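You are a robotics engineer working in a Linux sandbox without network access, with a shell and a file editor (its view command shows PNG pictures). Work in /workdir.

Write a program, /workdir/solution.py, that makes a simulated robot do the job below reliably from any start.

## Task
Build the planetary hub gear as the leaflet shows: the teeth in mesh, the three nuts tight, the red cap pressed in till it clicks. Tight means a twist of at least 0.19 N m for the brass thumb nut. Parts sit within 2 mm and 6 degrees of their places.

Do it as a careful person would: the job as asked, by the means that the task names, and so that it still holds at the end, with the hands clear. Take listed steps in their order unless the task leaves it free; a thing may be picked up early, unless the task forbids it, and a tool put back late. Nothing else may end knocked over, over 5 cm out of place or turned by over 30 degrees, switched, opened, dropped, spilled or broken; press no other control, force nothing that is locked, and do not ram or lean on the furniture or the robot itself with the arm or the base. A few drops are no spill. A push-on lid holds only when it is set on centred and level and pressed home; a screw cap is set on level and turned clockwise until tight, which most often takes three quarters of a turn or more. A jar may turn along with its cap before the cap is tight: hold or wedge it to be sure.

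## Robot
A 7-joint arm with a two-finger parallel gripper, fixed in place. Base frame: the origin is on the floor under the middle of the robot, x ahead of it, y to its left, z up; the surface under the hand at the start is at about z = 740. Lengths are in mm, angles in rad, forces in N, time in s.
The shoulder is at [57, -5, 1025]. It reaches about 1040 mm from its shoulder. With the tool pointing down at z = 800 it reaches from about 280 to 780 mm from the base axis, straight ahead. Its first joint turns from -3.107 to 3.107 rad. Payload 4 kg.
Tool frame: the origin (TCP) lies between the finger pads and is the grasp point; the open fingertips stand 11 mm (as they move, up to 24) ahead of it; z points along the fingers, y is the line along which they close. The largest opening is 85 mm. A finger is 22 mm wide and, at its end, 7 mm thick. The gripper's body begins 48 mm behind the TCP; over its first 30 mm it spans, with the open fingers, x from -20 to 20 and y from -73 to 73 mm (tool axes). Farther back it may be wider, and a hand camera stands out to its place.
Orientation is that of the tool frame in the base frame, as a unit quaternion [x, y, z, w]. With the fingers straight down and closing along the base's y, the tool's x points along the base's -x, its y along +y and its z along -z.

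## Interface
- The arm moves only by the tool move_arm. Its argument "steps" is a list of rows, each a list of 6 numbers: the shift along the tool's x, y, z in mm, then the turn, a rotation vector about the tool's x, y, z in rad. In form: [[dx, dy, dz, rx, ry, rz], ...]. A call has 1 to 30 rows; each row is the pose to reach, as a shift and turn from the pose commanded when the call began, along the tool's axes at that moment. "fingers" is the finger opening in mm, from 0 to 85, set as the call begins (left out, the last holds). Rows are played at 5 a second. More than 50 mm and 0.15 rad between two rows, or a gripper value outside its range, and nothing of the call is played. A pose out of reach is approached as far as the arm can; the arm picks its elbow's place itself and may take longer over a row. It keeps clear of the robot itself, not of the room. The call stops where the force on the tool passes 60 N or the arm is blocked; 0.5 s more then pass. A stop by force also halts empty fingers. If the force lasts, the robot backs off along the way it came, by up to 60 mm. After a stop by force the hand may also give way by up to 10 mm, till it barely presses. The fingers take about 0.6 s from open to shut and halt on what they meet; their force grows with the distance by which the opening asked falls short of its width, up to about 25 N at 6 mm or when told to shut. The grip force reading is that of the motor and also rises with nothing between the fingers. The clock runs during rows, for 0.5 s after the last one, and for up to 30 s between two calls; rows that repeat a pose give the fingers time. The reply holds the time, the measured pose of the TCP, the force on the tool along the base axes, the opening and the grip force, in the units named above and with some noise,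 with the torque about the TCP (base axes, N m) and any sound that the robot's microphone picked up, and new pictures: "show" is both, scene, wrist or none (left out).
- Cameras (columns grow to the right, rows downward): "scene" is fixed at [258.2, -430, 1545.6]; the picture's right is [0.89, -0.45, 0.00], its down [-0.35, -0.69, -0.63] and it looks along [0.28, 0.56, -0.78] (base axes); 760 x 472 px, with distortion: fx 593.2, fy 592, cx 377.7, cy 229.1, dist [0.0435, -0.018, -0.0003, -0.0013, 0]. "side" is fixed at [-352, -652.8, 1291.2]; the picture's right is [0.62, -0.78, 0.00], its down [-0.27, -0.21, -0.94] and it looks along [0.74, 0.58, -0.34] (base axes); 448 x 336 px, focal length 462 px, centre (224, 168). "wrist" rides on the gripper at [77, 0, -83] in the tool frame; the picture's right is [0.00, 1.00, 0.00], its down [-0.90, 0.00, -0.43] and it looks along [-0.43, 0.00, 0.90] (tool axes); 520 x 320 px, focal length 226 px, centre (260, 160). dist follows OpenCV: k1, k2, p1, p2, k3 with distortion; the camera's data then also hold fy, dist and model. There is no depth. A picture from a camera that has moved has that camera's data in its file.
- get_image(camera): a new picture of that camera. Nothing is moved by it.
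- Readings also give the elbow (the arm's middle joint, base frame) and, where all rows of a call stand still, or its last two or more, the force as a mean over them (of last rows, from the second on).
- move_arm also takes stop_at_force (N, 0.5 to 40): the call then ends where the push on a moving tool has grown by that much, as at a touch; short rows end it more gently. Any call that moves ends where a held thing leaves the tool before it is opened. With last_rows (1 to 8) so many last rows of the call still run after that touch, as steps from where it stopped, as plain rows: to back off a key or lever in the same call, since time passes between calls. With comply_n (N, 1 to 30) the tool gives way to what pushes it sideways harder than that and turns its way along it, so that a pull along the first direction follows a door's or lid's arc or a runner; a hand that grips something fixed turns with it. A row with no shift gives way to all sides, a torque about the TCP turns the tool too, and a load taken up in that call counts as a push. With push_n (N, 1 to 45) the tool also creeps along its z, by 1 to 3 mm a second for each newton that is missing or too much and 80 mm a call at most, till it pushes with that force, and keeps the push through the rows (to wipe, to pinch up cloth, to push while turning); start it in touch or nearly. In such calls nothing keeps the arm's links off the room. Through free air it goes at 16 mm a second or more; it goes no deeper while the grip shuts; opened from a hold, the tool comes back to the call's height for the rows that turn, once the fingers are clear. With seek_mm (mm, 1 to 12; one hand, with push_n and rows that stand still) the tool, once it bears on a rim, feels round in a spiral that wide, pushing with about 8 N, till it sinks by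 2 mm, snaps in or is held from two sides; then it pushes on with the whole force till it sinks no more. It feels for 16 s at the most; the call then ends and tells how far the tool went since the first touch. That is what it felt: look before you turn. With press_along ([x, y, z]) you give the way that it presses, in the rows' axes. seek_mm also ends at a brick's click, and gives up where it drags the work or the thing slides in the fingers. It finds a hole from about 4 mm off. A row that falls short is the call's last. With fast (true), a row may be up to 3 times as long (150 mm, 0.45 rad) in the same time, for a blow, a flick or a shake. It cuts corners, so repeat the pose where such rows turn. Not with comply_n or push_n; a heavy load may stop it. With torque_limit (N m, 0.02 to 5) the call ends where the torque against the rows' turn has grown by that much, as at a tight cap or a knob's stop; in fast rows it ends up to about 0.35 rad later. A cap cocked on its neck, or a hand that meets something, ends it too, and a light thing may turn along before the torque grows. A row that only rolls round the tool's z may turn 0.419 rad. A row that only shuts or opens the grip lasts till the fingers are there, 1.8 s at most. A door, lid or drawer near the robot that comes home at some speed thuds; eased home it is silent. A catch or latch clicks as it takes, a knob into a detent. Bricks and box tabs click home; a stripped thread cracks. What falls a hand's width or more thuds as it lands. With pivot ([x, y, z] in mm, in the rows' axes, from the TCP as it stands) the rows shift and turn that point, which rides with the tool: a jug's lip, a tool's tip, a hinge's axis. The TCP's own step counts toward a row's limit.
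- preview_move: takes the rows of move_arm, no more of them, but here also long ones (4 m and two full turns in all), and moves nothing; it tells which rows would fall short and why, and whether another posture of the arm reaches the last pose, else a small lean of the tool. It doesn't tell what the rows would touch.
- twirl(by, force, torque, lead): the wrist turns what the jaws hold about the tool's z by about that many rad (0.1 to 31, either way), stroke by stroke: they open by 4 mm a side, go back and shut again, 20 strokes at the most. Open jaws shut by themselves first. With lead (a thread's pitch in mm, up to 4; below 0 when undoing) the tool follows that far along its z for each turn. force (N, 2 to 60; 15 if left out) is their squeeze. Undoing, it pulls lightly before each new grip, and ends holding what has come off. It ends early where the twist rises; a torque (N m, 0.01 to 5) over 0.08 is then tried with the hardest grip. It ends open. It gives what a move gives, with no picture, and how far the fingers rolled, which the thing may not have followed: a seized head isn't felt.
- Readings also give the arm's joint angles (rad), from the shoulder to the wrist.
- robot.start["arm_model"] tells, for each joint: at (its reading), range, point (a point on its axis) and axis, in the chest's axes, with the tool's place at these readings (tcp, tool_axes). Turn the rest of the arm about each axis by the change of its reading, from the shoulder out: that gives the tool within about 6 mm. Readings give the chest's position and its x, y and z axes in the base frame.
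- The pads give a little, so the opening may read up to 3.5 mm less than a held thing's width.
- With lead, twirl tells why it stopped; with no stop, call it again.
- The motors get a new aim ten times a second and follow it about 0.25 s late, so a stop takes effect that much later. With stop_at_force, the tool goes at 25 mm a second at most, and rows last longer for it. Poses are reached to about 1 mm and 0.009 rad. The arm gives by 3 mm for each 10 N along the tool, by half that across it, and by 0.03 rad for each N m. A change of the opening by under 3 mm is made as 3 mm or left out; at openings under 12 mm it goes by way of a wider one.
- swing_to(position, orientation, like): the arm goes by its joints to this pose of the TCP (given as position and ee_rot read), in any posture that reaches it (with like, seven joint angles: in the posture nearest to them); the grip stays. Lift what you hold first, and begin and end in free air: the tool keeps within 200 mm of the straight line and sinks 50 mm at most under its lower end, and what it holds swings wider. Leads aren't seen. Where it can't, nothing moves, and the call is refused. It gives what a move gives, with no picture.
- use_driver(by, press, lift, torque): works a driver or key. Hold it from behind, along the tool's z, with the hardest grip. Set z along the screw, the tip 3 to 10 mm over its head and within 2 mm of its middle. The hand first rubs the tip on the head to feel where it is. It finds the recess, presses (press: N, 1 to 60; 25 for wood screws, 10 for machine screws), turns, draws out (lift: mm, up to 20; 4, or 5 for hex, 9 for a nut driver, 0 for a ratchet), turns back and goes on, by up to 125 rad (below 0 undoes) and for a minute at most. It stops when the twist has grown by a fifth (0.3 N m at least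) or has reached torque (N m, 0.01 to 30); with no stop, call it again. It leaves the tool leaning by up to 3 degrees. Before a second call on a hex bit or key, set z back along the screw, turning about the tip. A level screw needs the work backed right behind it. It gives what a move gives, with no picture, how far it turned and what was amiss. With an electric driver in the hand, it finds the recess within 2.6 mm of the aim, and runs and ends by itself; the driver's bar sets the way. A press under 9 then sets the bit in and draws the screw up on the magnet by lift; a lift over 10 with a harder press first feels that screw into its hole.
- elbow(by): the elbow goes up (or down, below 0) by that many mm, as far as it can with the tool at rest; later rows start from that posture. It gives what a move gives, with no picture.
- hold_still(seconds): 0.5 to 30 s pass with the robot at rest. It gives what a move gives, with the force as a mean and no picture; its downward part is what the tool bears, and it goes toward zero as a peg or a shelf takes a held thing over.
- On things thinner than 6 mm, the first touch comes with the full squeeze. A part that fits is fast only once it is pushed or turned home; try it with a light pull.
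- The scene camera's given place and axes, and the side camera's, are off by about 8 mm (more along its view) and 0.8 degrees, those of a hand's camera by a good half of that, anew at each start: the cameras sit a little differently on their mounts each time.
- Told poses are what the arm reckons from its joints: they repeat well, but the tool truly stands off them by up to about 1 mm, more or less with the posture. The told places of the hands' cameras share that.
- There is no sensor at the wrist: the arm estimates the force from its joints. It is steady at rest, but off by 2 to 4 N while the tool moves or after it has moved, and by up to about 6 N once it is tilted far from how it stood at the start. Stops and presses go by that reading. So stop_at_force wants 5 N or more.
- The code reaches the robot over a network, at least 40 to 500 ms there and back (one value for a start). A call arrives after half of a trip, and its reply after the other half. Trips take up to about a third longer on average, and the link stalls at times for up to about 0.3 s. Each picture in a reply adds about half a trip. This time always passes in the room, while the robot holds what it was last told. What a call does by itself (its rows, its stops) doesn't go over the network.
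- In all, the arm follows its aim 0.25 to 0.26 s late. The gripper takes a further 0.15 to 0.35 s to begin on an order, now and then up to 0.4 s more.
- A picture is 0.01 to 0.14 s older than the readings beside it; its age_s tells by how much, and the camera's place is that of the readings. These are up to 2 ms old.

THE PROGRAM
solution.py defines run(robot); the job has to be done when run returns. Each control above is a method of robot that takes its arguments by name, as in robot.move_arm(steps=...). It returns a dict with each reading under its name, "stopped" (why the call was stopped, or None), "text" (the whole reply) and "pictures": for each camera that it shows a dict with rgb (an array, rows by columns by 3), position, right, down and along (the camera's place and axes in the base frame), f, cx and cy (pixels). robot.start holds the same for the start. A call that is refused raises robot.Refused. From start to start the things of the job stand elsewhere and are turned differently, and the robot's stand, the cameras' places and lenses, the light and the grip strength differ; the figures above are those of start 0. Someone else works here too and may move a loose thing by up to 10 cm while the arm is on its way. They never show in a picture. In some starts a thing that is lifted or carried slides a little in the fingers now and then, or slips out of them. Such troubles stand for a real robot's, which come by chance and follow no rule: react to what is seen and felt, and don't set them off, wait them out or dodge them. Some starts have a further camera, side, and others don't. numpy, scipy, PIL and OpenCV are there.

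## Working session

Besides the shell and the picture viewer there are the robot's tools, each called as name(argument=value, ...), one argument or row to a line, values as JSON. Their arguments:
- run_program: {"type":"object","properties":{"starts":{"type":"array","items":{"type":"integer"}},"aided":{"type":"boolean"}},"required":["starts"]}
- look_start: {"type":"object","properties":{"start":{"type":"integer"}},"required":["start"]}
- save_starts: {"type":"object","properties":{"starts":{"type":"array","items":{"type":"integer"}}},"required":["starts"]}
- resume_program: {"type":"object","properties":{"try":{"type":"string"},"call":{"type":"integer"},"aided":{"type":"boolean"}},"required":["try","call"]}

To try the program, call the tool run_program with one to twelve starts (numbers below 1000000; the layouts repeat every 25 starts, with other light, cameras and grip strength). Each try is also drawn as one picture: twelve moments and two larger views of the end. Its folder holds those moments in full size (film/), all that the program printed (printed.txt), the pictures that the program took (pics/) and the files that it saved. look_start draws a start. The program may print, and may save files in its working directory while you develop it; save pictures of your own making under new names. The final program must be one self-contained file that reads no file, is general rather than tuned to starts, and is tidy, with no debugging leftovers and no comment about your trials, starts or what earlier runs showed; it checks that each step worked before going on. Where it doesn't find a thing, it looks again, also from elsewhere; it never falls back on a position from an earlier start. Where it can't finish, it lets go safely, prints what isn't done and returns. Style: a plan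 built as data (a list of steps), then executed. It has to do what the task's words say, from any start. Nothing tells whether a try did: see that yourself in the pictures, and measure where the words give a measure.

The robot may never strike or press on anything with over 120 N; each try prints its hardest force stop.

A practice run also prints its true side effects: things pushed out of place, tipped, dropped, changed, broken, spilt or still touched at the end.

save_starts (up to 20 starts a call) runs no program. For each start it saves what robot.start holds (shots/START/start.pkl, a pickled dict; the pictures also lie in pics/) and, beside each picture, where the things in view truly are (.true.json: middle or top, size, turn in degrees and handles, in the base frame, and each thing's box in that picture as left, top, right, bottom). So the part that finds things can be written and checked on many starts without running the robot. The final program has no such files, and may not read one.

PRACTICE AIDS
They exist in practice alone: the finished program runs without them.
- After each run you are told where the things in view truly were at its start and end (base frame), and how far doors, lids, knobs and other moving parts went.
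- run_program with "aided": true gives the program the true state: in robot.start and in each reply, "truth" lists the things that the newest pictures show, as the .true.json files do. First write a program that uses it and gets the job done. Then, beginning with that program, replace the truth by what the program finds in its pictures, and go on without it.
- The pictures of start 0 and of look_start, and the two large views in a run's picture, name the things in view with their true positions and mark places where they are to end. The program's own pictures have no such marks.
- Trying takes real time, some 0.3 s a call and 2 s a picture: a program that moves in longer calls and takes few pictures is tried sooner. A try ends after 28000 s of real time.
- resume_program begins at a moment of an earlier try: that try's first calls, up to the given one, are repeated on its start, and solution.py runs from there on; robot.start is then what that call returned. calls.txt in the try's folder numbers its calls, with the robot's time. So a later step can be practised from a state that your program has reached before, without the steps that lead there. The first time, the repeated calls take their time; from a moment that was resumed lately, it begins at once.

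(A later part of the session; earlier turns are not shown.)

```bash
cd /workdir; cat src/a_head.py src/g_job.py
```

```text
"""Builds the planetary hub gear with the wrist camera as the only eye.

Lengths are in mm and angles in rad. Heights of parts are counted from the bench top.
"""
from dataclasses import dataclass, field, replace
from itertools import product
from typing import Callable

import cv2
import numpy as np
from scipy.linalg import null_space
from scipy.ndimage import distance_transform_edt, gaussian_filter1d, map_coordinates
from scipy.optimize import least_squares
from scipy.spatial.transform import Rotation

THIRD = 2 * np.pi / 3
UP = np.array([0.0, 0.0, 1.0])

# The carrier.
DECK_Z, DECK_R = 12.2, 63.9
FLOOR_Z = 15.0
HOLE_CIRCLE, HOLE_R = 33.75, 5.05
STUD_CIRCLE, STUD_Z, STUD_R = 37.0, 56.0, 2.05
PILLAR_Z, PILLAR_R = 43.0, 6.5
POST_Z, POST_R = 39.0, 3.65

# The pin block and the washer rack.
BLOCK_LENGTH, BLOCK_WIDTH, BLOCK_HEIGHT, PIN_PITCH = 130.0, 40.0, 18.0, 44.0
RACK_WIDTH, RACK_HEIGHT, WASHER_PITCH = 56.0, 10.0, 46.0


class Trouble(Exception):
    """A step did not work."""


def wrap(angle, period=2 * np.pi):
    return (angle + period / 2) % period - period / 2


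def polar(radius, angle):
    return radius * np.array([np.cos(angle), np.sin(angle)])


def norm(vector, axis=-1):
    return np.linalg.norm(vector, axis=axis)


def circle(centre, radius, z, count=48):
    angles = np.arange(count) * 2 * np.pi / count
    return np.c_[np.asarray(centre)[:2] + polar(radius, angles).T, np.full(count, z)]


def spokes(axis, count):
    """Unit vectors round an axis."""
    return circle((0, 0), 1.0, 0.0, count)[:, :2] @ null_space([axis]).T


# ---------------------------------------------------------------- the job

# Views of the carrier: turn from its heading, height of the fingertips, and distances aside and back from it.
CALIBRATION = [(0, 66, 0, 40), (0, 100, 60, 30), (0, 100, -60, 30),
               (1.6, 66, 0, 30), (1.6, 140, 0, 10), (-1.6, 140, 0, 10), (-1.6, 66, 0, 30)]
UPRIGHT_REACH = 703.0       # from the shoulder, for work on the build


class Job(Handler):
    """The steps of the leaflet."""

    def __init__(self, robot):
        super().__init__(robot)
        self.carrier_lost = False

    # ------------------------------------------------------------ the carrier and the camera

    def hole_pattern(self, view, xy):
        """The bare carrier's pose from its three dark holes."""
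        steps = np.arange(-18.0, 18.1, 1.0)
        tries = np.stack(np.meshgrid(xy[0] + steps, xy[1] + steps, np.arange(0, THIRD, 0.035)), -1).reshape(-1, 3)
        xs, ys = (c + np.arange(-70.0, 70.1) for c in xy)
        plan = view.from_above([view.layer("grey")], self.floor + FLOOR_Z, xs, ys)[0]
        dark = cv2.GaussianBlur(cv2.morphologyEx(plan, cv2.MORPH_BLACKHAT, np.ones((13, 13))), (0, 0), 2)
        depth = np.min([map_coordinates(dark, (tries[:, :2] - xy + 70).T + polar(HOLE_CIRCLE, tries[:, 2] + k * THIRD), order=1)
                        for k in range(3)], 0)
        if depth.max() < 25:
            raise Trouble("the carrier's holes do not show")
        return tries[depth.argmax()]

    def calibrate(self, xy):
        """Finds how the camera truly sits on the hand, and the bench's height, from views of the carrier."""
        arm, heading, rims, views, poses = self.arm, bearing(xy), HOLES + [DECK], [], []
        for turn, tips, aside, back in CALIBRATION:
            self.travel(self.eye_pose(xy + polar(aside, heading + np.pi / 2), heading + turn, 0.0, tips, back))
            views.append(arm.look())
            guess = self.hole_pattern(views[-1], xy)
            guess[2] = guess[2] if not poses else poses[0][2] + wrap(guess[2] - poses[0][2], THIRD)
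            poses.append(fit_rims(views[-1], rims, guess, self.floor, 2.0, 0.1)[0])
            xy = poses[0][:2]
        if np.ptp(poses, 0)[2] > 0.1:
            raise Trouble("the views of the carrier do not agree")
        floor = self.floor + self.touch(np.mean(poses[3:], 0)[:2], heading, POST_Z, above=12) - POST_Z
        if abs(floor - self.floor) > 5:
            raise Trouble("the carrier's post was not felt")

        def costs(x):
            """The unknowns are the mount, the carrier's pose, and how much holes and deck seem swollen."""
            out = [x[:3] * 0.05, x[3:6] * 60]
            for view, found in zip(views, edges):
                view.remount(x)
                out += [(rim_misses(view, rim, pixels, x[6:9], floor) - x[9 + (rim is DECK)]) * (0.5 if rim is DECK else 1)
                        for rim, pixels in zip(rims, found)]
            return np.concatenate(out)

        edges = [[edge_pixels(v, rim, pose, self.floor, 5.0 if rim is DECK else 3.0)[0] for rim in rims]
                 for v, pose in zip(views, poses)]
        state = np.r_[arm.mount, poses[0], 0, 0]
        for _ in range(2):
            state = least_squares(costs, state, loss="soft_l1", f_scale=0.15, x_scale=[1, 1, 1, .01, .01, .01, 1, 1, .02, 1, 1]).x
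            misfit = np.median(abs(costs(state)))
            edges = [[edge_pixels(v, rim, state[6:9], floor)[0] for rim in rims] for v in views]
        trace("calib", state.round(3), round(floor, 2), round(misfit, 3), np.ptp(poses, 0).round(2))
        if misfit > 0.25 or norm(state[:3]) > 25:
            raise Trouble("the views of the carrier do not agree")
        arm.mount, self.carrier, self.floor = state[:6], state[6:9], floor

    def carrier_rims(self, built):
        """The edges that show the carrier's pose with some parts on it."""
        pins = thrice(raised(PIN.rims[0], PIN.seat), HOLE_CIRCLE, 0.0)
        nuts = thrice(raised(NUT.rims[1], NUT.seat), STUD_CIRCLE, THIRD / 2)
        rims = [pins[k] if ("pin", k) in built else HOLES[k] for k in range(3)]
        rims += [nuts[k] if ("nut", k) in built else STUDS[k] for k in range(3)]
        return rims + [POST] * (("cap", 0) not in built) + [DECK] * (("ring", 0) not in built)

    def look_at_build(self, xy, yaw, back=55.0, just_placed=()):
        """Takes a picture of the build and brings the carrier's pose up to date.

        A part that has just left the fingers may hide the carrier; otherwise the carrier has to show.
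        """
        arm, lean = self.arm, self.held.grip.set_lean if self.held else 0.0
        pose = Pose(np.r_[xy - polar(back * max(0.4, 1 - lean), yaw), self.cruise_height()], yaw, lean)
        self.travel(pose.drawn_back(reach=self.held.thing.kind.reach if self.held else WRIST_REACH))
        view = arm.look()
        if self.held:
            self.check_hold()
            kind, (middle, base) = self.held.thing.kind, self.held_place(arm.pose)
            view.hide(np.vstack([circle(middle, kind.radius + 3, self.floor + base + z) for z in (0, kind.height)]))
        for reach in (3.0, 9.0):
            pose, share = fit_rims(view, self.carrier_rims([*self.built, *just_placed]), self.carrier, self.floor, reach, 0.01)
            trace("carrier", (pose - self.carrier).round(3), round(share, 2))
            if share > 0.38:
                self.carrier = pose
                return view
        if just_placed:
            return view
        self.carrier_lost = True
        raise Trouble("the carrier is not where it was")

    def find_carrier_again(self):
        """Looks for the build within a hand's width of where it was."""
        rims = [DECK] if ("ring", 0) not in self.built else [raised(rim, RING.seat) for rim in RING.rims]
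        pose, yaw = self.carrier, bearing(self.carrier)
        for tips, back, reach in ((190, -10, 110.0), (110, 30, 16.0)):
            self.travel(self.eye_pose(pose[:2], yaw, 0.2 * (tips > 150), tips, back), fingers=0)
            view = self.arm.look()
            pose = fit_rims(view, rims, coarse_fit(view, rims, pose, self.floor, reach), self.floor, 8.0)[0]
        pose, share = fit_turned(view, self.carrier_rims(self.built), pose, self.floor)
        trace("refound", pose.round(2), round(share, 2))
        if share < 0.4:
            raise Trouble("the carrier was not found again")
        self.move_carrier(pose)
        self.carrier_lost = False
        self.draw_carrier_in()

    def move_carrier(self, pose):
        self.mark(self.carrier[:2], CARRIER.radius + 10, True)
        self.mark(pose[:2], CARRIER.radius + 5, False)
        self.carrier, self.build_pictures = pose, {}

    def draw_carrier_in(self):
        """Slides the carrier by its post a little towards the robot if the hand cannot stand upright over all of it."""
        arm, xy = self.arm, self.carrier[:2]
        excess = max(norm(stud.centre(self.carrier) - SHOULDER[:2]) for stud in STUDS) - UPRIGHT_REACH
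        if excess <= 2 or ("planet", 0) in self.built:
            return
        length, others = min(excess + 3, 45), np.vstack([self.leaflet, self.solids()[len(self.build_solids()):]])
        shifts = [-polar(min(length / np.cos(turn), 47), bearing(xy) + turn) for turn in (0, 0.3, -0.3, 0.6, -0.6)]
        shift = max(shifts, key=lambda s: (norm(others[:, :2] - xy - s) - others[:, 2] - CARRIER.radius).min(initial=15))
        yaw = self.work_yaw(xy, CARRIER.grip_z, 20, np.arctan2(shift[1], shift[0]) + np.pi / 2, np.pi)
        grip = Pose(np.r_[xy, self.floor + CARRIER.grip_z + tip_length(CARRIER.width)], yaw)
        self.travel(grip.shifted(25 * UP).drawn_back(), fingers=20)
        arm.go(grip.shifted(20 * UP))
        arm.feel(grip.place[2], 8.0, 4.0)
        arm.stay(fingers=0)
        arm.send(arm.pose.way_to(grip.shifted(np.r_[shift, 0]), 2.0))
        trace("dragged", shift.round(1), (arm.place - grip.place).round(1), arm.reply["contact_force"], arm.gap)
        self.move_carrier(np.r_[arm.place[:2], self.carrier[2]])
        arm.stay(fingers=22)
        self.travel(self.eye_pose(self.carrier[:2], bearing(xy), 0, 66, 40))
        view, rims = arm.look(), self.carrier_rims(self.built)
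        self.carrier = fit_turned(view, rims, fit_rims(view, rims[6:], self.carrier, self.floor, 4.0)[0], self.floor)[0]
        trace("carrier at", self.carrier.round(2))

    # ------------------------------------------------------------ putting in

    def work_yaw(self, xy, height, gap=0.0, angle=0.0, period=0.2):
        """Of the yaws `angle` plus periods, the one that gives the hand room and reach and is nearest to straight out.

        `height` is that of the held part or, with an empty hand, that of the fingertips.
        """
        heading, obstacles = bearing(xy), self.obstacles(over=height)
        reach = self.held.thing.kind.reach if self.held else WRIST_REACH
        gap += self.held.grip.width if self.held else 0

        def rating(yaw):
            pose = self.hold_pose(xy, height, yaw) if self.held else Pose(np.r_[xy, self.floor + height + tip_length(gap)], yaw)
            room = clearance([pose, pose.shifted(40 * UP)], gap, obstacles)
            return min(room, 6) + 2 * min(room, 1.5) - abs(yaw - heading) - 99 * (not pose.in_reach(reach))

        turns = wrap(angle - heading, period) + period * np.arange(-12, 13)
        return max(heading + turns[abs(turns) < 2.5], key=rating)

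    def lower_in(self, xy, yaw, enter, seat, slack=1.5):
        """Takes the held part from above the height `enter`, where it meets the build, down to `seat`."""
        arm, kind = self.arm, self.held.thing.kind
        home = self.hold_pose(xy, seat, yaw)
        self.travel(home.shifted((enter + 11 - seat) * UP))
        for attempt in range(5):
            arm.feel(home.place[2] - 1.5, 7.0)
            self.check_hold()
            height = self.held_place(arm.pose.at_height(arm.place[2]))[1]
            trace("lowered", self.held.thing.name, round(height - seat, 2), (arm.place - home.place)[:2].round(2), arm.reply["contact_force"])
            if height < seat + slack:
                return
            if attempt == 4 or height > enter + 3:
                break
            if kind in (PLANET, SUN) and height < enter - 6 and attempt > 0:
                arm.roll(np.pi / kind.teeth * attempt * (-1) ** attempt, step=0.03, push_n=5)
                arm.ease_off(5)
            else:
                arm.seek(10, 2.5 + attempt)
        raise Trouble(f"the {self.held.thing.name} does not go home")

    def seen_in_place(self, name, index):
        kind, yaw = KINDS[name], self.arm.pose.yaw
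        for back in (25, 55, 0):
            view = self.look_at_build(self.seat(name, index), yaw, back, [(name, index)])
            seat, base = self.seat(name, index), self.floor + kind.seat
            pose, share = kind.fit(view, seat, base, 3.0)
            trace("seat", name, index, (pose[:2] - seat).round(2), round(share, 2), round(kind.phase(view, pose, base)[1], 2))
            if share > 0.4 and norm(pose[:2] - seat) < 2.0 and kind.phase(view, pose, base)[1] > 0.55:
                return True
        return False

    def felt_in_place(self, name, index):
        """Whether the top of the ring, at three places, or of a pin is at its height."""
        top, spots = KINDS[name].seat + KINDS[name].height, [self.seat(name, index)]
        if name == "ring":
            spots = [spots[0] + polar(57, bearing(self.carrier) + np.pi + k * THIRD) for k in range(3)]
        return all(abs(self.touch(xy, self.work_yaw(xy, top), top, above=6) - top) < 1.2 for xy in spots)

    def in_place(self, thing, index):
        """Checks whether a part that left the fingers sits in its place, and then counts it as built."""
        name = thing.name
        if self.seen_in_place(name, index) and (name not in ("ring", "pin") or self.felt_in_place(name, index)):
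            self.count_as_built(thing, index)
        return (name, index) in self.built

    def confirm(self, thing, index):
        if not self.in_place(thing, index):
            raise Trouble(f"the {thing.name} does not sit in its place")

    def left_near(self, name, index):
        """The part, if any, that left the fingers near its place."""
        return next((t for t in self.things if t.name == name and t.axis is None and norm(t.xy - self.seat(name, index)) < 60), None)

    def fell_home(self, name, index):
        """Whether a part that only has to drop in has come to sit in its place."""
        thing = name not in ("carrier", "nut", "cap") and self.left_near(name, index)
        return thing and self.in_place(thing, index)

    def count_as_built(self, thing, index):
        self.things.remove(thing)
        self.built.append((thing.name, index))

    # ------------------------------------------------------------ the steps

    def place_carrier(self, _):
        self.carrier, self.things, self.stands = None, [], []
        views = self.survey()
        self.take_stock(views, ["carrier"])
        if not self.things:
            raise Trouble("the carrier was not found")
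        xy = max(self.things, key=lambda t: t.score).xy
        self.things = []
        self.calibrate(xy)
        for view in views:
            view.remount(self.arm.mount)
        self.map_bench(views)
        self.take_stock(views, self.wanted_names())
        self.draw_carrier_in()

    def fit_ring(self, _):
        self.pick("ring")
        yaw = self.work_yaw(self.seat("ring"), RING.seat, 6)
        self.look_at_build(self.seat("ring"), yaw, 75)
        self.lower_in(self.seat("ring"), yaw, FLOOR_Z + 4, RING.seat, 2.5)      # the inner finger lands on the carrier first
        self.confirm(self.let_go(RING.seat), 0)

    def fit_pin(self, index):
        self.pick("pin")
        yaw = self.work_yaw(self.seat("pin", index), PIN.seat, 6)
        self.look_at_build(self.seat("pin", index), yaw)
        self.lower_in(self.seat("pin", index), yaw, FLOOR_Z, PIN.seat, 3.0)
        self.confirm(self.let_go(PIN.seat), index)

    def fit_washer(self, index):
        enter = PIN.seat + PIN.height if index < 3 else POST_Z
        self.pick("washer")
        yaw = self.work_yaw(self.seat("washer", index), enter - 10, 4)
        self.look_at_build(self.seat("washer", index), yaw)
        self.lower_in(self.seat("washer", index), yaw, enter + 1, enter - 10, 3.0)
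        self.confirm(self.let_go(WASHER.seat, 4), index)

    def fit_planet(self, index):
        self.pick("planet")
        yaw = self.work_yaw(self.seat("planet", index), PLANET.seat, 6)
        view = self.look_at_build(self.seat("planet", index), yaw, 45)
        out, (phase, clear) = self.carrier[2] + index * THIRD, RING.phase(view, self.carrier, self.floor + RING.seat)
        tooth = out + (wrap(phase - out, 2 * np.pi / RING.teeth) * RING.teeth + np.pi) / PLANET.teeth
        trace("ringphase", np.degrees(phase).round(2), round(clear, 2))
        yaw += wrap(tooth - self.held.turn - yaw, 2 * np.pi / PLANET.teeth)
        self.lower_in(self.seat("planet", index), yaw, PIN.seat + PIN.height + 1, PLANET.seat)
        self.confirm(self.let_go(PLANET.seat), index)

    def sun_tooth(self, view):
        """The angle at which a tooth of the sun meshes with the planets, and how far each of them wants it from there."""
        teeth, weights = [], []
        for k in range(3):
            out, (phase, clear) = self.carrier[2] + k * THIRD, PLANET.phase(view, self.seat("planet", k), self.floor + PLANET.seat)
            teeth.append(out + (np.pi - wrap(phase - out - np.pi, 2 * np.pi / PLANET.teeth) * PLANET.teeth) / SUN.teeth)
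            weights.append(clear ** 2)
        tooth = np.angle(np.dot(weights, np.exp(1j * SUN.teeth * np.array(teeth)))) / SUN.teeth
        trace("sunphase", np.degrees(tooth).round(1), np.degrees(wrap(np.array(teeth) - tooth, np.pi / 6)).round(1), np.sqrt(weights).round(2))
        return tooth, wrap(np.array(teeth) - tooth, 2 * np.pi / SUN.teeth)

    def line_up_planets(self):
        """Turns planets within their play until all three leave the same gaps for the sun."""
        arm = self.arm
        for _ in range(3):
            _, offsets = self.sun_tooth(self.look_at_build(self.seat("sun"), self.work_yaw(self.seat("sun"), STUD_Z), 30))
            if np.ptp(offsets) < 0.075:
                return
            offsets -= np.median(offsets)
            index = int(abs(offsets).argmax())
            xy, tips = self.seat("planet", index), PLANET.seat + PLANET.grip_z + 1
            grip = Pose(np.r_[xy, self.floor + tips + tip_length(PLANET.width)], self.work_yaw(xy, tips, PLANET.width + 7))
            self.travel(grip.shifted(16 * UP), fingers=PLANET.width + 7)
            arm.feel(grip.place[2], 8.0, 3.0)
            arm.stay(fingers=PLANET.width - 3)
            arm.roll(offsets[index] * SUN.teeth / PLANET.teeth, step=0.03)
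            arm.stay(fingers=PLANET.width + 7)

    def fit_sun(self, _):
        if not any(t.name == "sun" and t.base > 0 for t in self.things):
            self.line_up_planets()
        self.pick("sun")
        yaw = self.work_yaw(self.seat("sun"), SUN.seat, 4)
        tooth, _ = self.sun_tooth(self.look_at_build(self.seat("sun"), yaw, 45))
        yaw = self.work_yaw(self.seat("sun"), SUN.seat, 4, tooth - self.held.turn, 2 * np.pi / SUN.teeth)
        self.lower_in(self.seat("sun"), yaw, POST_Z + 3, SUN.seat)
        self.confirm(self.let_go(SUN.seat, 4), 0)

    def fit_cover(self, _):
        self.pick("cover")
        yaw = self.work_yaw(self.seat("cover"), STUD_Z, 6, self.carrier[2] - self.held.turn, THIRD)
        self.look_at_build(self.seat("cover"), yaw, 85)
        yaw += wrap(self.carrier[2] - self.held.turn - yaw, THIRD)
        self.lower_in(self.seat("cover"), yaw, STUD_Z, COVER.seat, 2.0)
        self.confirm(self.let_go(COVER.seat), 0)

    def stroke_range(self, xy):
        """The lowest and highest yaw between which the hand can roll over a stud."""
        runs = [[]]
        for yaw in bearing(xy) + np.linspace(-2.5, 2.5, 26):
            if clearance([Pose(np.r_[xy, self.floor + NUT_TIPS + 24], yaw)], 32, self.leaflet) > 0:
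                runs[-1].append(yaw)
            else:
                runs.append([])
        widest = max(runs, key=len)
        if len(widest) < 5:
            raise Trouble("there is no room to turn the nut")
        return widest[0], widest[-1]

    def start_nut(self, index):
        """Sets a nut on its stud and turns it until a light pull no longer lifts it."""
        arm = self.arm
        self.pick("nut")
        low, high = self.stroke_range(self.seat("nut", index))
        yaw = np.clip(bearing(self.seat("nut", index)), min(low + 2.5, high), high)
        self.look_at_build(self.seat("nut", index), yaw)
        self.lower_in(self.seat("nut", index), yaw, STUD_Z, STUD_Z - 2.5, 1.7)
        for _ in range(3):
            arm.send([arm.pose.shifted(-1.3 * UP)])
            arm.roll(low - arm.pose.yaw)
            resting = arm.place[2]
            caught = arm.feel(resting + 5, 6.0, 1.0)
            trace("pull", caught, round(arm.place[2] - resting, 2), arm.reply["contact_force"])
            self.check_hold()
            if caught:
                self.count_as_built(self.let_go(STUD_Z - 2, 7), index)
                return
            arm.roll(high - low)
            arm.feel(resting - 4, 6.0, 1.0)
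        raise Trouble("the nut does not take on its thread")

    def nut_slack(self, index):
        """How far a nut stands above the height at which it bears on the cover."""
        xy, top = self.seat("nut", index), NUT.seat + NUT.height
        slack = self.touch(xy, self.work_yaw(xy, top, 8), top, 8, 10) - top
        trace("nutslack", round(slack, 2))
        if slack < -2:
            raise Trouble("the nut is not on its stud")
        return slack

    def turn_nut(self, index, angle, opening, step):
        """Turns the fingers clockwise on a nut, stroke by stroke, by an angle or until it twice holds against them."""
        arm, xy, wide = self.arm, self.seat("nut", index), NUT.width + 7
        low, high = self.stroke_range(xy)
        first = np.clip(bearing(xy) + angle / 2, min(low + angle, high), high)
        self.travel(Pose(np.r_[xy, self.floor + NUT_TIPS + tip_length(NUT.width) + 16], first), fingers=wide)
        if arm.feel(arm.pose.place[2] - 16, 9.0, 4.0) and arm.pose.tips(wide) > self.floor + NUT_TIPS + 3:
            raise Trouble("the fingers do not get round the nut")
        stops = 0
        while angle > 0.2 and stops < 2:
            stopped = arm.roll(-min(angle, first - low), step, 3, fingers=opening, torque_limit=NUT_TWIST)
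            trace("stroke", stopped, round(first - arm.pose.yaw, 2), arm.gap, arm.reply["gripper_force"], arm.reply["ft_torque"][2], arm.reply["contact_force"])
            angle, stops = angle - max(first - arm.pose.yaw, 0.1), (stops + 1) * stopped
            arm.roll(first - arm.pose.yaw if angle > 0.2 and stops < 2 else 0.0, wait=3, fingers=wide)

    def tighten_nut(self, index):
        """Runs a nut down until a further turn brings it no lower, and ends with a slow stroke in the hardest grip."""
        self.look_at_build(self.seat("nut", index), self.work_yaw(self.seat("nut", index), NUT_TIPS), 25)
        slack = self.nut_slack(index)
        for _ in range(4):
            self.turn_nut(index, 2 * np.pi * max(slack / NUT_LEAD, 1.0), NUT.width - 3.5, 0.41)
            before, slack = slack, self.nut_slack(index)
            if slack < 1.5 and before - slack < 0.5 * NUT_LEAD:
                self.turn_nut(index, 1.2, 0.0, 0.045)
                return
        raise Trouble("the nut does not come down on the cover")

    def fit_cap(self, _):
        arm, top, cap = self.arm, CAP.seat + CAP.height, self.left_near("cap", 0)
        if not cap or not self.seen_in_place("cap", 0):
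            self.pick("cap")
            yaw = self.work_yaw(self.seat("cap"), CAP.seat, 3.5)
            self.look_at_build(self.seat("cap"), yaw)
            arm.sounds = []
            self.lower_in(self.seat("cap"), yaw, 62, CAP.seat, 3.0)
            cap = self.let_go(CAP.seat, 3.5)
        self.touch(self.seat("cap"), arm.pose.yaw, top, above=6)
        trace("captop", round(arm.place[2] - self.floor - 24.1, 2), arm.sounds)
        for force in (16, 28, 40):
            arm.feel(self.floor + top + tip_length(0) - 5 - GIVE * force, force, 1.0)
            trace("press", force, round(arm.place[2] - self.floor - 24.1, 2), arm.sounds)
            if any("snap" in sound or "click" in sound for sound in arm.sounds):
                self.confirm(cap, 0)
                return
        raise Trouble("the cap does not click home")

    # ------------------------------------------------------------ before and after

    def recover(self):
        """Gets back to a state from which a step can begin."""
        self.lift(20)
        self.empty_hand()
        if self.carrier_lost:
            self.find_carrier_again()

    def withdraw(self):
        """Lets go of everything and takes the hand clear."""
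        arm = self.arm
        for attempt in range(4):
            try:
                if attempt == 2 and self.held:
                    arm.feel(self.hold_pose(np.zeros(2), 0.0, 0.0).place[2], step=4.0)
                    self.let_go(0.0)
                self.lift(20)
                self.empty_hand()
                arm.stay(fingers=max(arm.gap, 20))
                arm.go(arm.pose.at_height(max(arm.place[2], self.cruise_height() + 20)).drawn_back())
                arm.go(arm.pose.shifted(60 * UP).drawn_back(480))
                return
            except (Trouble, arm.robot.Refused) as trouble:
                print(f"Withdrawing: {trouble}")


@dataclass
class Step:
    text: str
    part: str
    index: int
    action: Callable


PLAN = [
    Step("find the carrier", "carrier", 0, Job.place_carrier),
    Step("lay the ring gear on the carrier", "ring", 0, Job.fit_ring),
    *[Step(f"stand pin {k + 1} in its hole", "pin", k, Job.fit_pin) for k in range(3)],
    *[Step(f"slip washer {k + 1} on", "washer", k, Job.fit_washer) for k in range(4)],
    *[Step(f"mesh planet {k + 1} with the ring", "planet", k, Job.fit_planet) for k in range(3)],
    Step("mesh the sun with the planets", "sun", 0, Job.fit_sun),
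    Step("put the cover on", "cover", 0, Job.fit_cover),
    *[step for k in range(3) for step in (Step(f"start nut {k + 1} on its stud", "nut", k, Job.start_nut),
                                          Step(f"tighten nut {k + 1}", "nut", k, Job.tighten_nut))],
    Step("press the cap in", "cap", 0, Job.fit_cap),
]
ATTEMPTS = 16


def perform(job, step):
    """Tries a step until its checks pass; says whether they did."""
    for attempt in range(ATTEMPTS):
        try:
            if attempt:
                job.recover()
            trace("STEP", step.text)
            if not job.fell_home(step.part, step.index):
                step.action(job, step.index)
            return True
        except (Trouble, job.arm.robot.Refused) as trouble:
            trace("TROUBLE", trouble)
            print(f"While trying to {step.text}: {trouble}")
    return False


def run(robot):
    job, steps_left = Job(robot), list(PLAN)
    trace("JOB", job, steps_left)
    try:
        while steps_left and perform(job, steps_left[0]):
            steps_left.pop(0)
    finally:
        job.withdraw()
        print("Not done: " + "; ".join(step.text for step in steps_left) if steps_left else "The hub gear is built.")
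```

```bash
cd /workdir; cat src/f_hand.py
```

```text
# ---------------------------------------------------------------- handling parts

# Survey views: heading from the shoulder, the camera's distance from it, and the tool's lean.
SURVEY = [(0.7, 420, 0.2), (0.2, 400, 0.0), (-0.1, 420, 0.2), (-0.28, 560, 0.44), (0.28, 560, 0.44), (0.8, 560, 0.44),
          (0.7, 650, 0.73), (0.25, 650, 0.73), (-0.2, 650, 0.73)]
# The leans at which the hand works close to the bench; the first and the last are a right angle apart.
LEANS = np.r_[-0.52, -0.25, np.arange(8) * 0.15]


@dataclass
class Grip:
    pose: Pose
    width: float
    set_lean: float     # with which the part is put down or in
    rough: bool = False     # the part may turn in it

    def opening(self):
        return self.width + (5 if self.rough else 9)


@dataclass
class Held:
    """A part in the fingers; `middle` and `axis` are in the tool's axes, and `turn` counts from its yaw."""
    thing: Thing
    grip: Grip
    middle: np.ndarray
    axis: np.ndarray
    turn: float


class Handler(Scene):
    """Finds loose parts, takes them, carries them and sets them upright."""

    def __init__(self, robot):
        super().__init__()
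        self.arm, self.held = Arm(robot), None
        self.doubted, self.failed_grips = [], []
        self.build_pictures = {}        # poses and views, by the number of parts built

    # ------------------------------------------------------------ getting about

    def held_place(self, pose):
        """Where the held part is with the tool at a pose: under its middle, and the height of its lowest point."""
        middle = pose.place + pose.axes() @ self.held.middle
        return middle[:2], middle[2] - self.floor - self.held.thing.kind.depth(pose.axes()[2] @ self.held.axis)

    def hold_pose(self, xy, base, yaw):
        """The tool's pose that puts the held part's middle over a point and its lowest point at a height."""
        pose = Pose(np.zeros(3), yaw, self.held.grip.set_lean)
        now_xy, now_base = self.held_place(pose)
        return pose.shifted(np.r_[xy - now_xy, base - now_base])

    def cruise_height(self):
        """The height of the tool at which the fingers and what they hold pass over everything."""
        top = self.solids()[:, 3].max(initial=self.floor + STUD_Z) - self.floor + 10
        return max(self.floor + top + 24, self.hold_pose(np.zeros(2), top, 0.0).place[2] if self.held else 0)

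    def lifted(self, pose, solids):
        """The pose at the least height at which the hand and its part pass well over what is below."""
        kind, (xy, base) = self.held.thing.kind, self.held_place(pose)
        bodies = np.vstack([pose.hand(self.arm.gap), (*xy, np.hypot(kind.radius, kind.height / 2), self.floor + base)])
        near = norm(bodies[:, None, :2] - solids[:, :2]) < bodies[:, 2:3] + solids[:, 2] + 28
        ground = np.where(near, solids[:, 3], self.floor + 22).max(1, initial=self.floor + 22)
        return pose.shifted(UP * (ground + 10 - bodies[:, 3]).max())

    def begin_high(self, pose):
        """Rises, draws back and swings into the usual posture at a pose high over the near bench."""
        arm = self.arm
        arm.go(arm.pose.at_height(max(arm.place[2], self.cruise_height())).drawn_back())
        arm.go(arm.pose.drawn_back(480).at_height(max(arm.place[2], self.floor + 240)), fingers=20)
        arm.unfold(pose)

    def travel(self, end, **options):
        """Goes to a pose. An empty hand that is to stand upright gets there in the usual posture."""
        for arrived in (False, True):
            if not self.held and end.lean == 0 and self.arm.wrist_flipped():
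                gap, heading = self.arm.gap, bearing(self.arm.place)
                self.begin_high(Pose(np.r_[SHOULDER[:2] + polar(420, heading), self.floor + 260], heading))
                options.setdefault("fingers", gap)
            elif arrived:
                return
            self.cross(end, **options)

    def cross(self, end, **options):
        """Goes up, across and down, drawing back towards the robot where the leaflet is in the way.

        A part is carried over bare bench where that can be, and no higher than needed.
        """
        arm, kind = self.arm, self.held.thing.kind if self.held else None
        reach = kind.reach if kind else WRIST_REACH
        if clearance([end], options.get("fingers", arm.gap), self.leaflet) < -4:
            raise Trouble("the leaflet is in the way")
        z = max(self.cruise_height(), min(arm.pose.place[2], end.place[2]))
        up, over = (p.at_height(max(z, p.place[2])).drawn_back(reach=reach) for p in (arm.pose, end))
        routes = [[up, over]] + [[up, up.drawn_back(r, reach), over.drawn_back(r, reach), over] for r in (620, 520)]
        step = 45.0 if not kind else 22.0 if kind.heavy else 32.0
        carried = kind and norm(up.place - over.place) > 100
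        if carried:
            middle = up.way_to(over, 10.0)
            middle = middle[len(middle) // 2]
            via = self.detour(self.held_place(up)[0], self.held_place(over)[0], kind.radius)
            routes.insert(0, [up, middle.shifted(np.r_[via - self.held_place(middle)[0], 0]), over])
            solids = self.solids()
            routes = [[self.lifted(p, solids).drawn_back(reach=reach) for p in [up, *way_along(route, 0.9 * step)]]
                      for route in routes]
        for route in routes:
            if clearance(way_along(route, 32.0), arm.gap, self.leaflet) >= 12:
                break
        else:
            route = max(routes, key=lambda r: round(clearance(way_along(r, 32.0), arm.gap, self.leaflet)))
        if carried:
            arm.go(*route, step=step, eased=False)
            route = []
        elif options.get("fingers", 99) < arm.gap - 3 and up.place[2] > arm.place[2] + 15:
            arm.go(route.pop(0))
        route = [arm.pose, *route, end]
        legs = [b for a, b in zip(route, route[1:]) if norm(a.place - b.place) + abs(a.yaw - b.yaw) + abs(a.lean - b.lean) > 0.01]
        arm.go(*legs or [end], step=step, **options)
        self.check_hold()

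    def check_hold(self):
        if self.held and abs(self.arm.gap - self.held.grip.width) > 4.5:
            raise Trouble(f"the {self.held.thing.name} slipped in the fingers")

    def raised_clear(self, pose, gap, without=None):
        """The pose, raised as far as it takes to have the hand clear of what is known."""
        obstacles = self.obstacles(without)
        for _ in range(8):
            if clearance([pose], gap, obstacles) > 6:
                break
            pose = pose.shifted(8 * UP).drawn_back()
        return pose

    def eye_pose(self, xy, yaw, lean, tips, back=55.0):
        """A pose that has a point of the bench well in view, with the fingertips at least so high."""
        pose = Pose(np.r_[xy - polar(back * np.clip(1 - lean, 0.4, 1), yaw), self.floor + tips + 24], yaw, lean)
        return self.raised_clear(pose.drawn_back(), self.arm.gap)

    def look_round(self, xy, tips):
        """Three poses from which a place can be seen, from left to right."""
        yaw = bearing(xy)
        for lean in LEANS[2:]:
            aim = xy - polar(130 * lean ** 2, yaw)
            if Pose(np.r_[aim, self.floor + 100], yaw, lean).stretch() < 700:
                break
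        return [self.eye_pose(aim + polar(aside, yaw + np.pi / 2), yaw, lean, tips, back) for aside, back in ((80, 40), (0, 10), (-80, 40))]

    def picture_from(self, pose):
        self.travel(pose, fingers=0)
        return self.arm.look()

    def touch(self, xy, yaw, height, gap=0.0, above=5.0):
        """Feels with the fingertips for a top near a height, and returns the height that they got to."""
        over = Pose(np.r_[xy, self.floor + height + tip_length(gap) + above], yaw)
        self.travel(over, fingers=gap)
        self.arm.feel(over.place[2] - above - 6, step=1.0)
        trace("touched", round(self.arm.place[2] - tip_length(gap) - self.floor - height, 2))
        return self.arm.place[2] - tip_length(gap) - self.floor

    # ------------------------------------------------------------ finding parts

    def survey(self, twist=0.0):
        """Takes pictures of the whole bench."""
        arm, views = self.arm, []
        for heading, radius, lean in SURVEY:
            yaw = heading + twist
            pose = Pose(np.r_[SHOULDER[:2] + polar(radius, yaw), self.floor + 330] - attitude(yaw, lean) @ CAMERA, yaw, lean)
            if not views:
                self.begin_high(pose)
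            arm.go(pose)
            views.append(arm.look())
        self.map_bench(views)
        return views

    def wanted_names(self):
        return list({s.part: None for s in PLAN if s.part != "carrier" and (s.part, s.index) not in self.built})

    def measure(self, thing):
        """Brings the place and turn of a standing part up to date from close by; says whether it is there."""
        kind, base, grip = thing.kind, self.floor + thing.base, self.choose_grip(replace(thing, measured=True), thing).pose
        tips = thing.base + kind.height + (50 if kind.heavy else 20)
        for rise, back, reach in ((0, 40 if kind.heavy else 55, 8.0), (25, 25, 16.0)):
            self.travel(self.eye_pose(thing.xy, grip.yaw, grip.lean, tips + rise, back), fingers=kind.width + 10)
            view = self.arm.look()
            pose, share = kind.fit(view, thing.xy, base, reach + 8 * kind.heavy)
            pose[2], clear = kind.phase(view, pose, base)
            if kind is COVER:
                pose, share = fit_turned(view, kind.rims + COVER_HOLES, pose, base)
            trace("measure", thing.name, pose.round(2), (pose[:2] - thing.xy).round(1), round(share, 2), round(clear, 2))
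            thing.measured = share >= 0.6 and clear >= 0.4
            if thing.measured:
                thing.xy, thing.turn = pose[:2], pose[2]
                break
        return thing.measured

    def locate(self, thing):
        """Finds how a part lies that is somewhere near its noted place; says whether it is there."""
        kind = thing.kind
        twins = [t.xy for t in self.things if t.name == thing.name and t is not thing and t.base == 0 and t.laid_out]
        twins += [self.seat(name, index) for name, index in self.built if name == thing.name]
        solids = np.vstack([self.solids(thing), *[(*xy, 0.7 * kind.radius + 3, np.inf) for xy in twins]])
        earlier = self.build_pictures.get(len(self.built))
        if earlier and norm(thing.xy - self.carrier[:2]) < 2 * CARRIER.radius:
            views = [self.picture_from(pose) for pose, _ in earlier]
            colours = [changes(view, before, self.floor + 25) for view, (_, before) in zip(views, earlier)]
            score, middle, axis = fit_outline(views, colours, kind, self.carrier[:2], self.floor, solids)
            trace("CHANGED", thing.name, round(score, 2), (middle - self.floor * UP).round(1), axis.round(2), _keep(self, thing, views, solids, middle, [b for _, b in earlier]))
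            if score > 0.7 and norm(middle[:2] - self.carrier[:2]) < DECK_R:
                thing.settle(middle, axis, self.floor)
                return True
        for least in (0.56, 0.78):
            near, views = thing.xy, [self.picture_from(pose) for pose in self.look_round(thing.xy, 48 + kind.radius)]
            colours = [colour_layers(view, self.hue)[kind.colour] for view in views]
            score, middle, axis = fit_outline(views, colours, kind, near, self.floor, solids)
            trace("LOCATE", thing.name, round(score, 2), near.round(), (middle - self.floor * UP).round(1), axis.round(2), _keep(self, thing, views, solids, middle))
            if score < least:
                return False
            thing.settle(middle, axis, self.floor)
            if score > 0.85 and norm(thing.xy - near) < 25:
                break
        return True

    def inspect(self, thing):
        """Learns enough about a noted part to take it; says whether it is there."""
        if thing.stands() and self.measure(thing):
            return True
        if thing.laid_out or not self.locate(thing):
            return False
        if thing.stands() and (thing.base == 0 or thing.kind is WASHER):
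            self.measure(thing)
        return True

    def doubts(self, thing):
        return sum(name == thing.name and norm(xy - thing.xy) < 15 for name, xy in self.doubted)

    def find(self, name):
        """Goes to a loose part of that kind and looks at it. If it is not as noted, the bench is searched anew."""
        for twist in (None, 0.12, -0.12):
            guesses = []
            if twist is not None:
                views = self.survey(twist)
                self.take_stock(views, self.wanted_names(), name)
                guesses = self.strays(views, name)
            noted = sorted((t for t in self.things if t.name == name), key=lambda t: self.doubts(t) - t.score)
            for thing in [t for t in noted[:1] if self.doubts(t) < 3] if twist is None else noted + guesses:
                self.things = [t for t in self.things if t is not thing] + [thing]
                self.doubted.append((name, thing.xy))
                try:
                    if self.inspect(thing):
                        self.doubted.pop()
                        return thing
                except Trouble as trouble:
                    print(f"While looking for a {name}: {trouble}")
                    self.lift(20)
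                self.things.remove(thing)
        raise Trouble(f"no {name} was found")

    # ------------------------------------------------------------ choosing a grip

    def usual_grips(self, thing, yaw, lean, set_lean):
        """Grips on a part that is more or less upright: by its hub, head or edge, or by the ring's wall."""
        kind, axes = thing.kind, attitude(yaw, lean)
        point = thing.middle(self.floor) + (kind.grip_z - kind.height / 2) * thing.axis
        back = np.interp(lean, [0, 0.3 if kind is WASHER else 0.8], [FINGER_HALF_WIDTH, 1])
        place = point - np.r_[polar(back, yaw), 0] + axes @ [FINGER_HALF_WIDTH, 0, -tip_length(kind.width)]
        walls = [side * RING_WALL_R * axes[:, 1] for side in (1, -1)] if kind is RING else [np.zeros(3)]
        return [Grip(Pose(place + wall - (wall @ thing.axis) * UP, yaw, lean), kind.width, set_lean) for wall in walls]

    def fallen_grip(self, thing, yaw, lean, set_lean):
        """A grip across the widest place of a part, with the fingers off the ground now and when it is put down."""
        kind, axes, middle = thing.kind, attitude(yaw, lean), thing.middle(self.floor)
        radius, low, high = max(kind.profile)
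        tips = middle + (low + high - kind.height) / 2 * thing.axis + 6 * axes[:, 2]
        for up in (UP, axes @ attitude(yaw, set_lean)[2]):
            lowest = up @ (tips - middle) - FINGER_HALF_WIDTH * abs(up @ axes[:, 0])
            tips = tips + up * max(0.0, 0.7 - kind.depth(up @ thing.axis) - lowest)
        return Grip(Pose(tips - tip_length(2 * radius) * axes[:, 2], yaw, lean), 2 * radius, set_lean)

    def rough_grips(self, thing, along):
        """Yields upright grips on whatever of a part stands out between facing sides, to get it out of a tight place."""
        points = thing.surface(self.floor)
        for yaw in along + np.pi / 12 * np.arange(-15, 16):
            axes = attitude(yaw)
            local = (points - np.r_[thing.xy, points[:, 2].max()]) @ axes
            for depth, aside in product((6, 9, 14, 20, 26), (0, -7, 7, -14, 14, -21, 21)):
                between = local[(abs(local[:, 0] - aside) < FINGER_HALF_WIDTH - 2) & (local[:, 2] < depth - 2)]
                if len(between) < 20 or depth > local[:, 2].max() - 0.5:
                    continue
                low, high = between[:, 1].min(), between[:, 1].max()
                left, right = (between[abs(between[:, 1] - side) < 0.4].mean(0) for side in (low, high))
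                below = local[(abs(local[:, 0] - aside) < FINGER_HALF_WIDTH + 1) & (local[:, 2] < depth + 1), 1]
                skew = norm((left - right)[::2]) / (high - low + 1e-6)
                if skew < 0.35 and np.ptp(below) < high - low + 1.5 and high - low > 8:
                    place = np.r_[thing.xy, points[:, 2].max()] + axes @ [aside, (low + high) / 2, depth - tip_length(high - low)]
                    cost = 35 + abs(yaw - bearing(thing.xy)) + 20 * skew + 0.2 * abs(aside) + 20 / depth
                    yield cost, Grip(Pose(place, yaw), high - low, 0.0, rough=True)

    def grips(self, thing):
        """Yields the grips for a part, each with a cost for the handling that it leaves to be done."""
        kind, heading = thing.kind, bearing(thing.xy)
        on_rack = kind is WASHER and thing.laid_out     # its ribs leave the edge free only along the rack
        along = self.rack_angle + np.pi / 2 if on_rack else np.arctan2(thing.axis[1], thing.axis[0])
        yaws = heading + wrap(along - heading, np.pi) + np.pi * np.arange(-1, 2)
        for yaw in yaws if on_rack else np.r_[yaws, heading + 0.26 * np.arange(-9, 10)]:
            askew = abs(thing.axis[:2] @ polar(1, yaw + np.pi / 2))
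            tilt = np.arctan2(thing.axis[:2] @ polar(1, yaw), thing.axis[2])
            for lean in LEANS if askew < 0.3 else []:
                cost = abs(yaw - heading) + 5 * abs(lean) + 30 * askew
                if thing.axis[2] > 0.88 or kind.flat:
                    # A washer on a flat top is pinched best by the corners of leaning fingers.
                    if lean >= (0.4 if kind is WASHER and not on_rack else 0):
                        cost += 25 * (lean > 0 and thing.measured and kind is not WASHER)
                        set_lean = np.clip(lean + tilt, LEANS[0], LEANS[-1])
                        yield from ((cost, grip) for grip in self.usual_grips(thing, yaw, lean, set_lean))
                    continue
                turns = [(0, tilt)] + [(15, wrap(tilt + side)) for side in (np.pi / 2, -np.pi / 2) if abs(tilt) > 2.2]
                more, turn = next(((more, turn) for more, turn in turns if LEANS[0] - 0.2 < lean + turn < LEANS[-1] + 0.2), (30, 0))
                set_lean = np.clip(lean + turn, LEANS[0], LEANS[-1])
                yield cost + more, self.fallen_grip(thing, yaw, lean, set_lean)
        if not thing.measured and not kind.flat:
            yield from self.rough_grips(thing, yaws[1])

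    def choose_grip(self, thing, noted=None):
        """The grip that is easiest, keeps clear of other things and has not failed before."""
        obstacles, reach = self.obstacles(noted or thing, thing.base), thing.kind.reach

        def rating(option):
            cost, grip = option
            pose = grip.pose
            room = clearance([pose, pose.shifted(25 * UP)], grip.opening(), obstacles)
            failed = sum(norm(p.place - pose.place) < 20 and abs(p.yaw - pose.yaw) + abs(p.lean - pose.lean) / 2 < 0.2
                         for p in self.failed_grips)
            return 6 * min(room, 0) + 3 * min(room, 3) + min(room, 12) - cost - 10 * failed

        options = [(cost, g) for cost, g in self.grips(thing) if g.pose.in_reach(reach) and g.pose.shifted(18 * UP).in_reach(reach)]
        if not options:
            self.doubted.append((thing.name, thing.xy))
            raise Trouble(f"the {thing.name} is out of reach")
        return max(options, key=rating)[1]

    # ------------------------------------------------------------ taking and putting down

    def grasp(self, thing, grip):
        """Closes the fingers on a part and lifts it a little."""
        arm, kind, pose = self.arm, thing.kind, grip.pose
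        top = thing.middle(self.floor)[2] + kind.depth(-thing.axis[2])
        above, opening = pose.shifted(UP * (top - pose.tips(grip.width) + 5)), grip.opening() + 3 * kind.heavy
        if thing.measured and abs(pose.yaw - arm.pose.yaw) < 0.3:
            arm.go(above.at_height(max(arm.pose.place[2], above.place[2])).drawn_back(), above)
        else:
            self.travel(above.at_height(self.raised_clear(above, opening, thing).place[2]), fingers=opening)
        pinch = kind is WASHER and not thing.laid_out
        deeper = 4 if pinch or (kind.heavy and not thing.measured) else 0
        touched = arm.feel(pose.place[2] - deeper, 8.0, 1.0 if pinch else 3.0)
        if touched and arm.place[2] > pose.place[2] + (2.5 if thing.measured and not pinch else 6):
            raise Trouble(f"the fingers met something on the way to the {thing.name}")
        if touched and pinch:
            thing.base = arm.pose.tips(grip.width) - self.floor
            arm.send([arm.pose.shifted(-14 * GIVE * UP)])
        arm.stay(fingers=0)
        middle, axis = arm.axes.T @ (thing.middle(self.floor) - arm.place), arm.axes.T @ thing.axis
        trace("grip", thing.name, middle.round(2), arm.gap, arm.reply["gripper_force"], arm.reply["contact_force"], round(pose.yaw - bearing(thing.xy), 2), round(pose.lean, 2), round(grip.set_lean, 2))
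        if grip.rough and arm.gap > 4:
            grip.width = arm.gap
        if abs(arm.gap - grip.width) > 3.2:
            arm.send([arm.pose.at_height(arm.place[2] + 2)], fingers=opening)
            raise Trouble(f"the fingers missed the {thing.name}")
        if not grip.rough:
            middle[1], axis[1] = np.sign(middle[1]) * RING_WALL_R if kind is RING else 0, 0
        self.held = Held(thing, grip, middle, axis / norm(axis), thing.turn - pose.yaw)
        self.things.remove(thing)
        if thing.measured and thing.base == 0:
            self.mark(thing.xy, kind.radius + 15, True)
        if thing.laid_out:
            self.doubted += [(thing.name, thing.xy)] * 2
        self.lift(pose.place[2] + 18 - arm.pose.place[2])
        self.check_hold()

    def lift(self, by):
        """Raises the hand gently. A held part that does not come along is let go."""
        arm = self.arm
        if arm.feel(arm.pose.place[2] + by, 15.0 + np.clip(arm.reply["contact_force"][2], 0, 25), 5.0) and self.held:
            raise Trouble(f"the {self.let_go(self.held_place(arm.pose)[1]).name} does not come free")

    def pick(self, name):
        """Takes a part so that it can be put in. One that is far off or has fallen is first stood up near by."""
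        if KINDS[name].colour == "gleam" and len(self.built) not in self.build_pictures:
            # Steel that has fallen on steel shows only as a change.
            self.build_pictures[len(self.built)] = [(p, self.picture_from(p)) for p in self.look_round(self.carrier[:2], 80)]
        for _ in range(5):
            thing = self.find(name)
            grip = self.choose_grip(thing)
            try:
                self.grasp(thing, grip)
            except Trouble:
                self.failed_grips.append(grip.pose)
                if not self.held:
                    self.doubted.append((name, thing.xy))
                raise
            if name == "washer" or (thing.measured and grip.pose.lean == 0):
                return
            self.put_down()
        raise Trouble(f"the {name} does not come to stand")

    def free_place(self):
        """A bare spot and a yaw for putting the held part down, with room for the hand to take it again."""
        held, obstacles = self.held, self.obstacles()
        kind, spots = held.thing.kind, self.easy_spots()
        ratings = np.minimum(self.room(spots) - kind.radius, 50) - 0.02 * norm(spots - self.arm.place[:2])
        fallen = held.thing.axis[2] < 0.88
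        options = []
        for k in np.argsort(-ratings)[:12]:
            for yaw in bearing(spots[k]) + np.array([-1.2, 1.2] if fallen else [0, -0.8, 0.8]):
                poses = [self.hold_pose(spots[k], 0.0, yaw)]
                poses += [Pose(np.r_[spots[k], self.floor + 22], yaw, lean) for lean in LEANS[[0, -1]] if fallen]
                room = clearance(poses, held.grip.width + 10, obstacles)
                rating = ratings[k] + 2 * min(room, 12) - 2 * abs(yaw - bearing(spots[k]))
                options.append((rating - 99 * sum(not pose.in_reach(kind.reach) for pose in poses), k, yaw))
        _, k, yaw = max(options)
        return spots[k], yaw

    def put_down(self):
        """Sets the held part on the bare bench."""
        spot, yaw = self.free_place()
        pose = self.hold_pose(spot, 0.0, yaw)
        upright = pose.axes()[2] @ self.held.axis > 0.95 and not self.held.grip.rough
        self.travel(pose.shifted((30 if self.held.grip.rough else 14) * UP))
        self.arm.feel(pose.place[2] - 6)
        self.check_hold()
        trace("put down", self.held.thing.name, spot, round(self.arm.place[2] - pose.place[2], 1), round(yaw - bearing(spot), 2), round(pose.lean, 2), upright)
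        thing = self.let_go(0.0)
        self.mark(spot, thing.kind.radius + 5, False)
        if upright and abs(self.arm.pose.lean - pose.lean) < 0.1:
            thing.axis = UP

    def let_go(self, base, margin=6.0):
        """Opens the fingers and lifts them. The part is noted as loose, lying in a way not yet known."""
        arm, held = self.arm, self.held
        thing = Thing(held.thing.name, self.held_place(arm.pose)[0], base, axis=None)
        arm.stay(fingers=held.grip.width + margin)
        self.things.append(thing)
        self.held = None
        arm.go(arm.pose.shifted(24 * UP).drawn_back(), step=10.0)
        return thing

    def empty_hand(self):
        """Puts down what the fingers still hold, or notes where a part that slipped out may lie."""
        arm, held = self.arm, self.held
        if not held:
            return
        arm.stay(fingers=0)
        if arm.gap > 1.2:
            held.grip.width = arm.gap
            self.put_down()
            return
        xy = self.held_place(arm.pose)[0]
        xy += (held.thing.xy - xy) * min(1.0, 20 / (norm(held.thing.xy - xy) + 1e-6))
        under = [top - self.floor for *place, radius, top in self.solids() if norm(xy - place) < radius + 30]
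        self.things.append(Thing(held.thing.name, xy, max(under, default=0.0), axis=None))
        self.held = None
```

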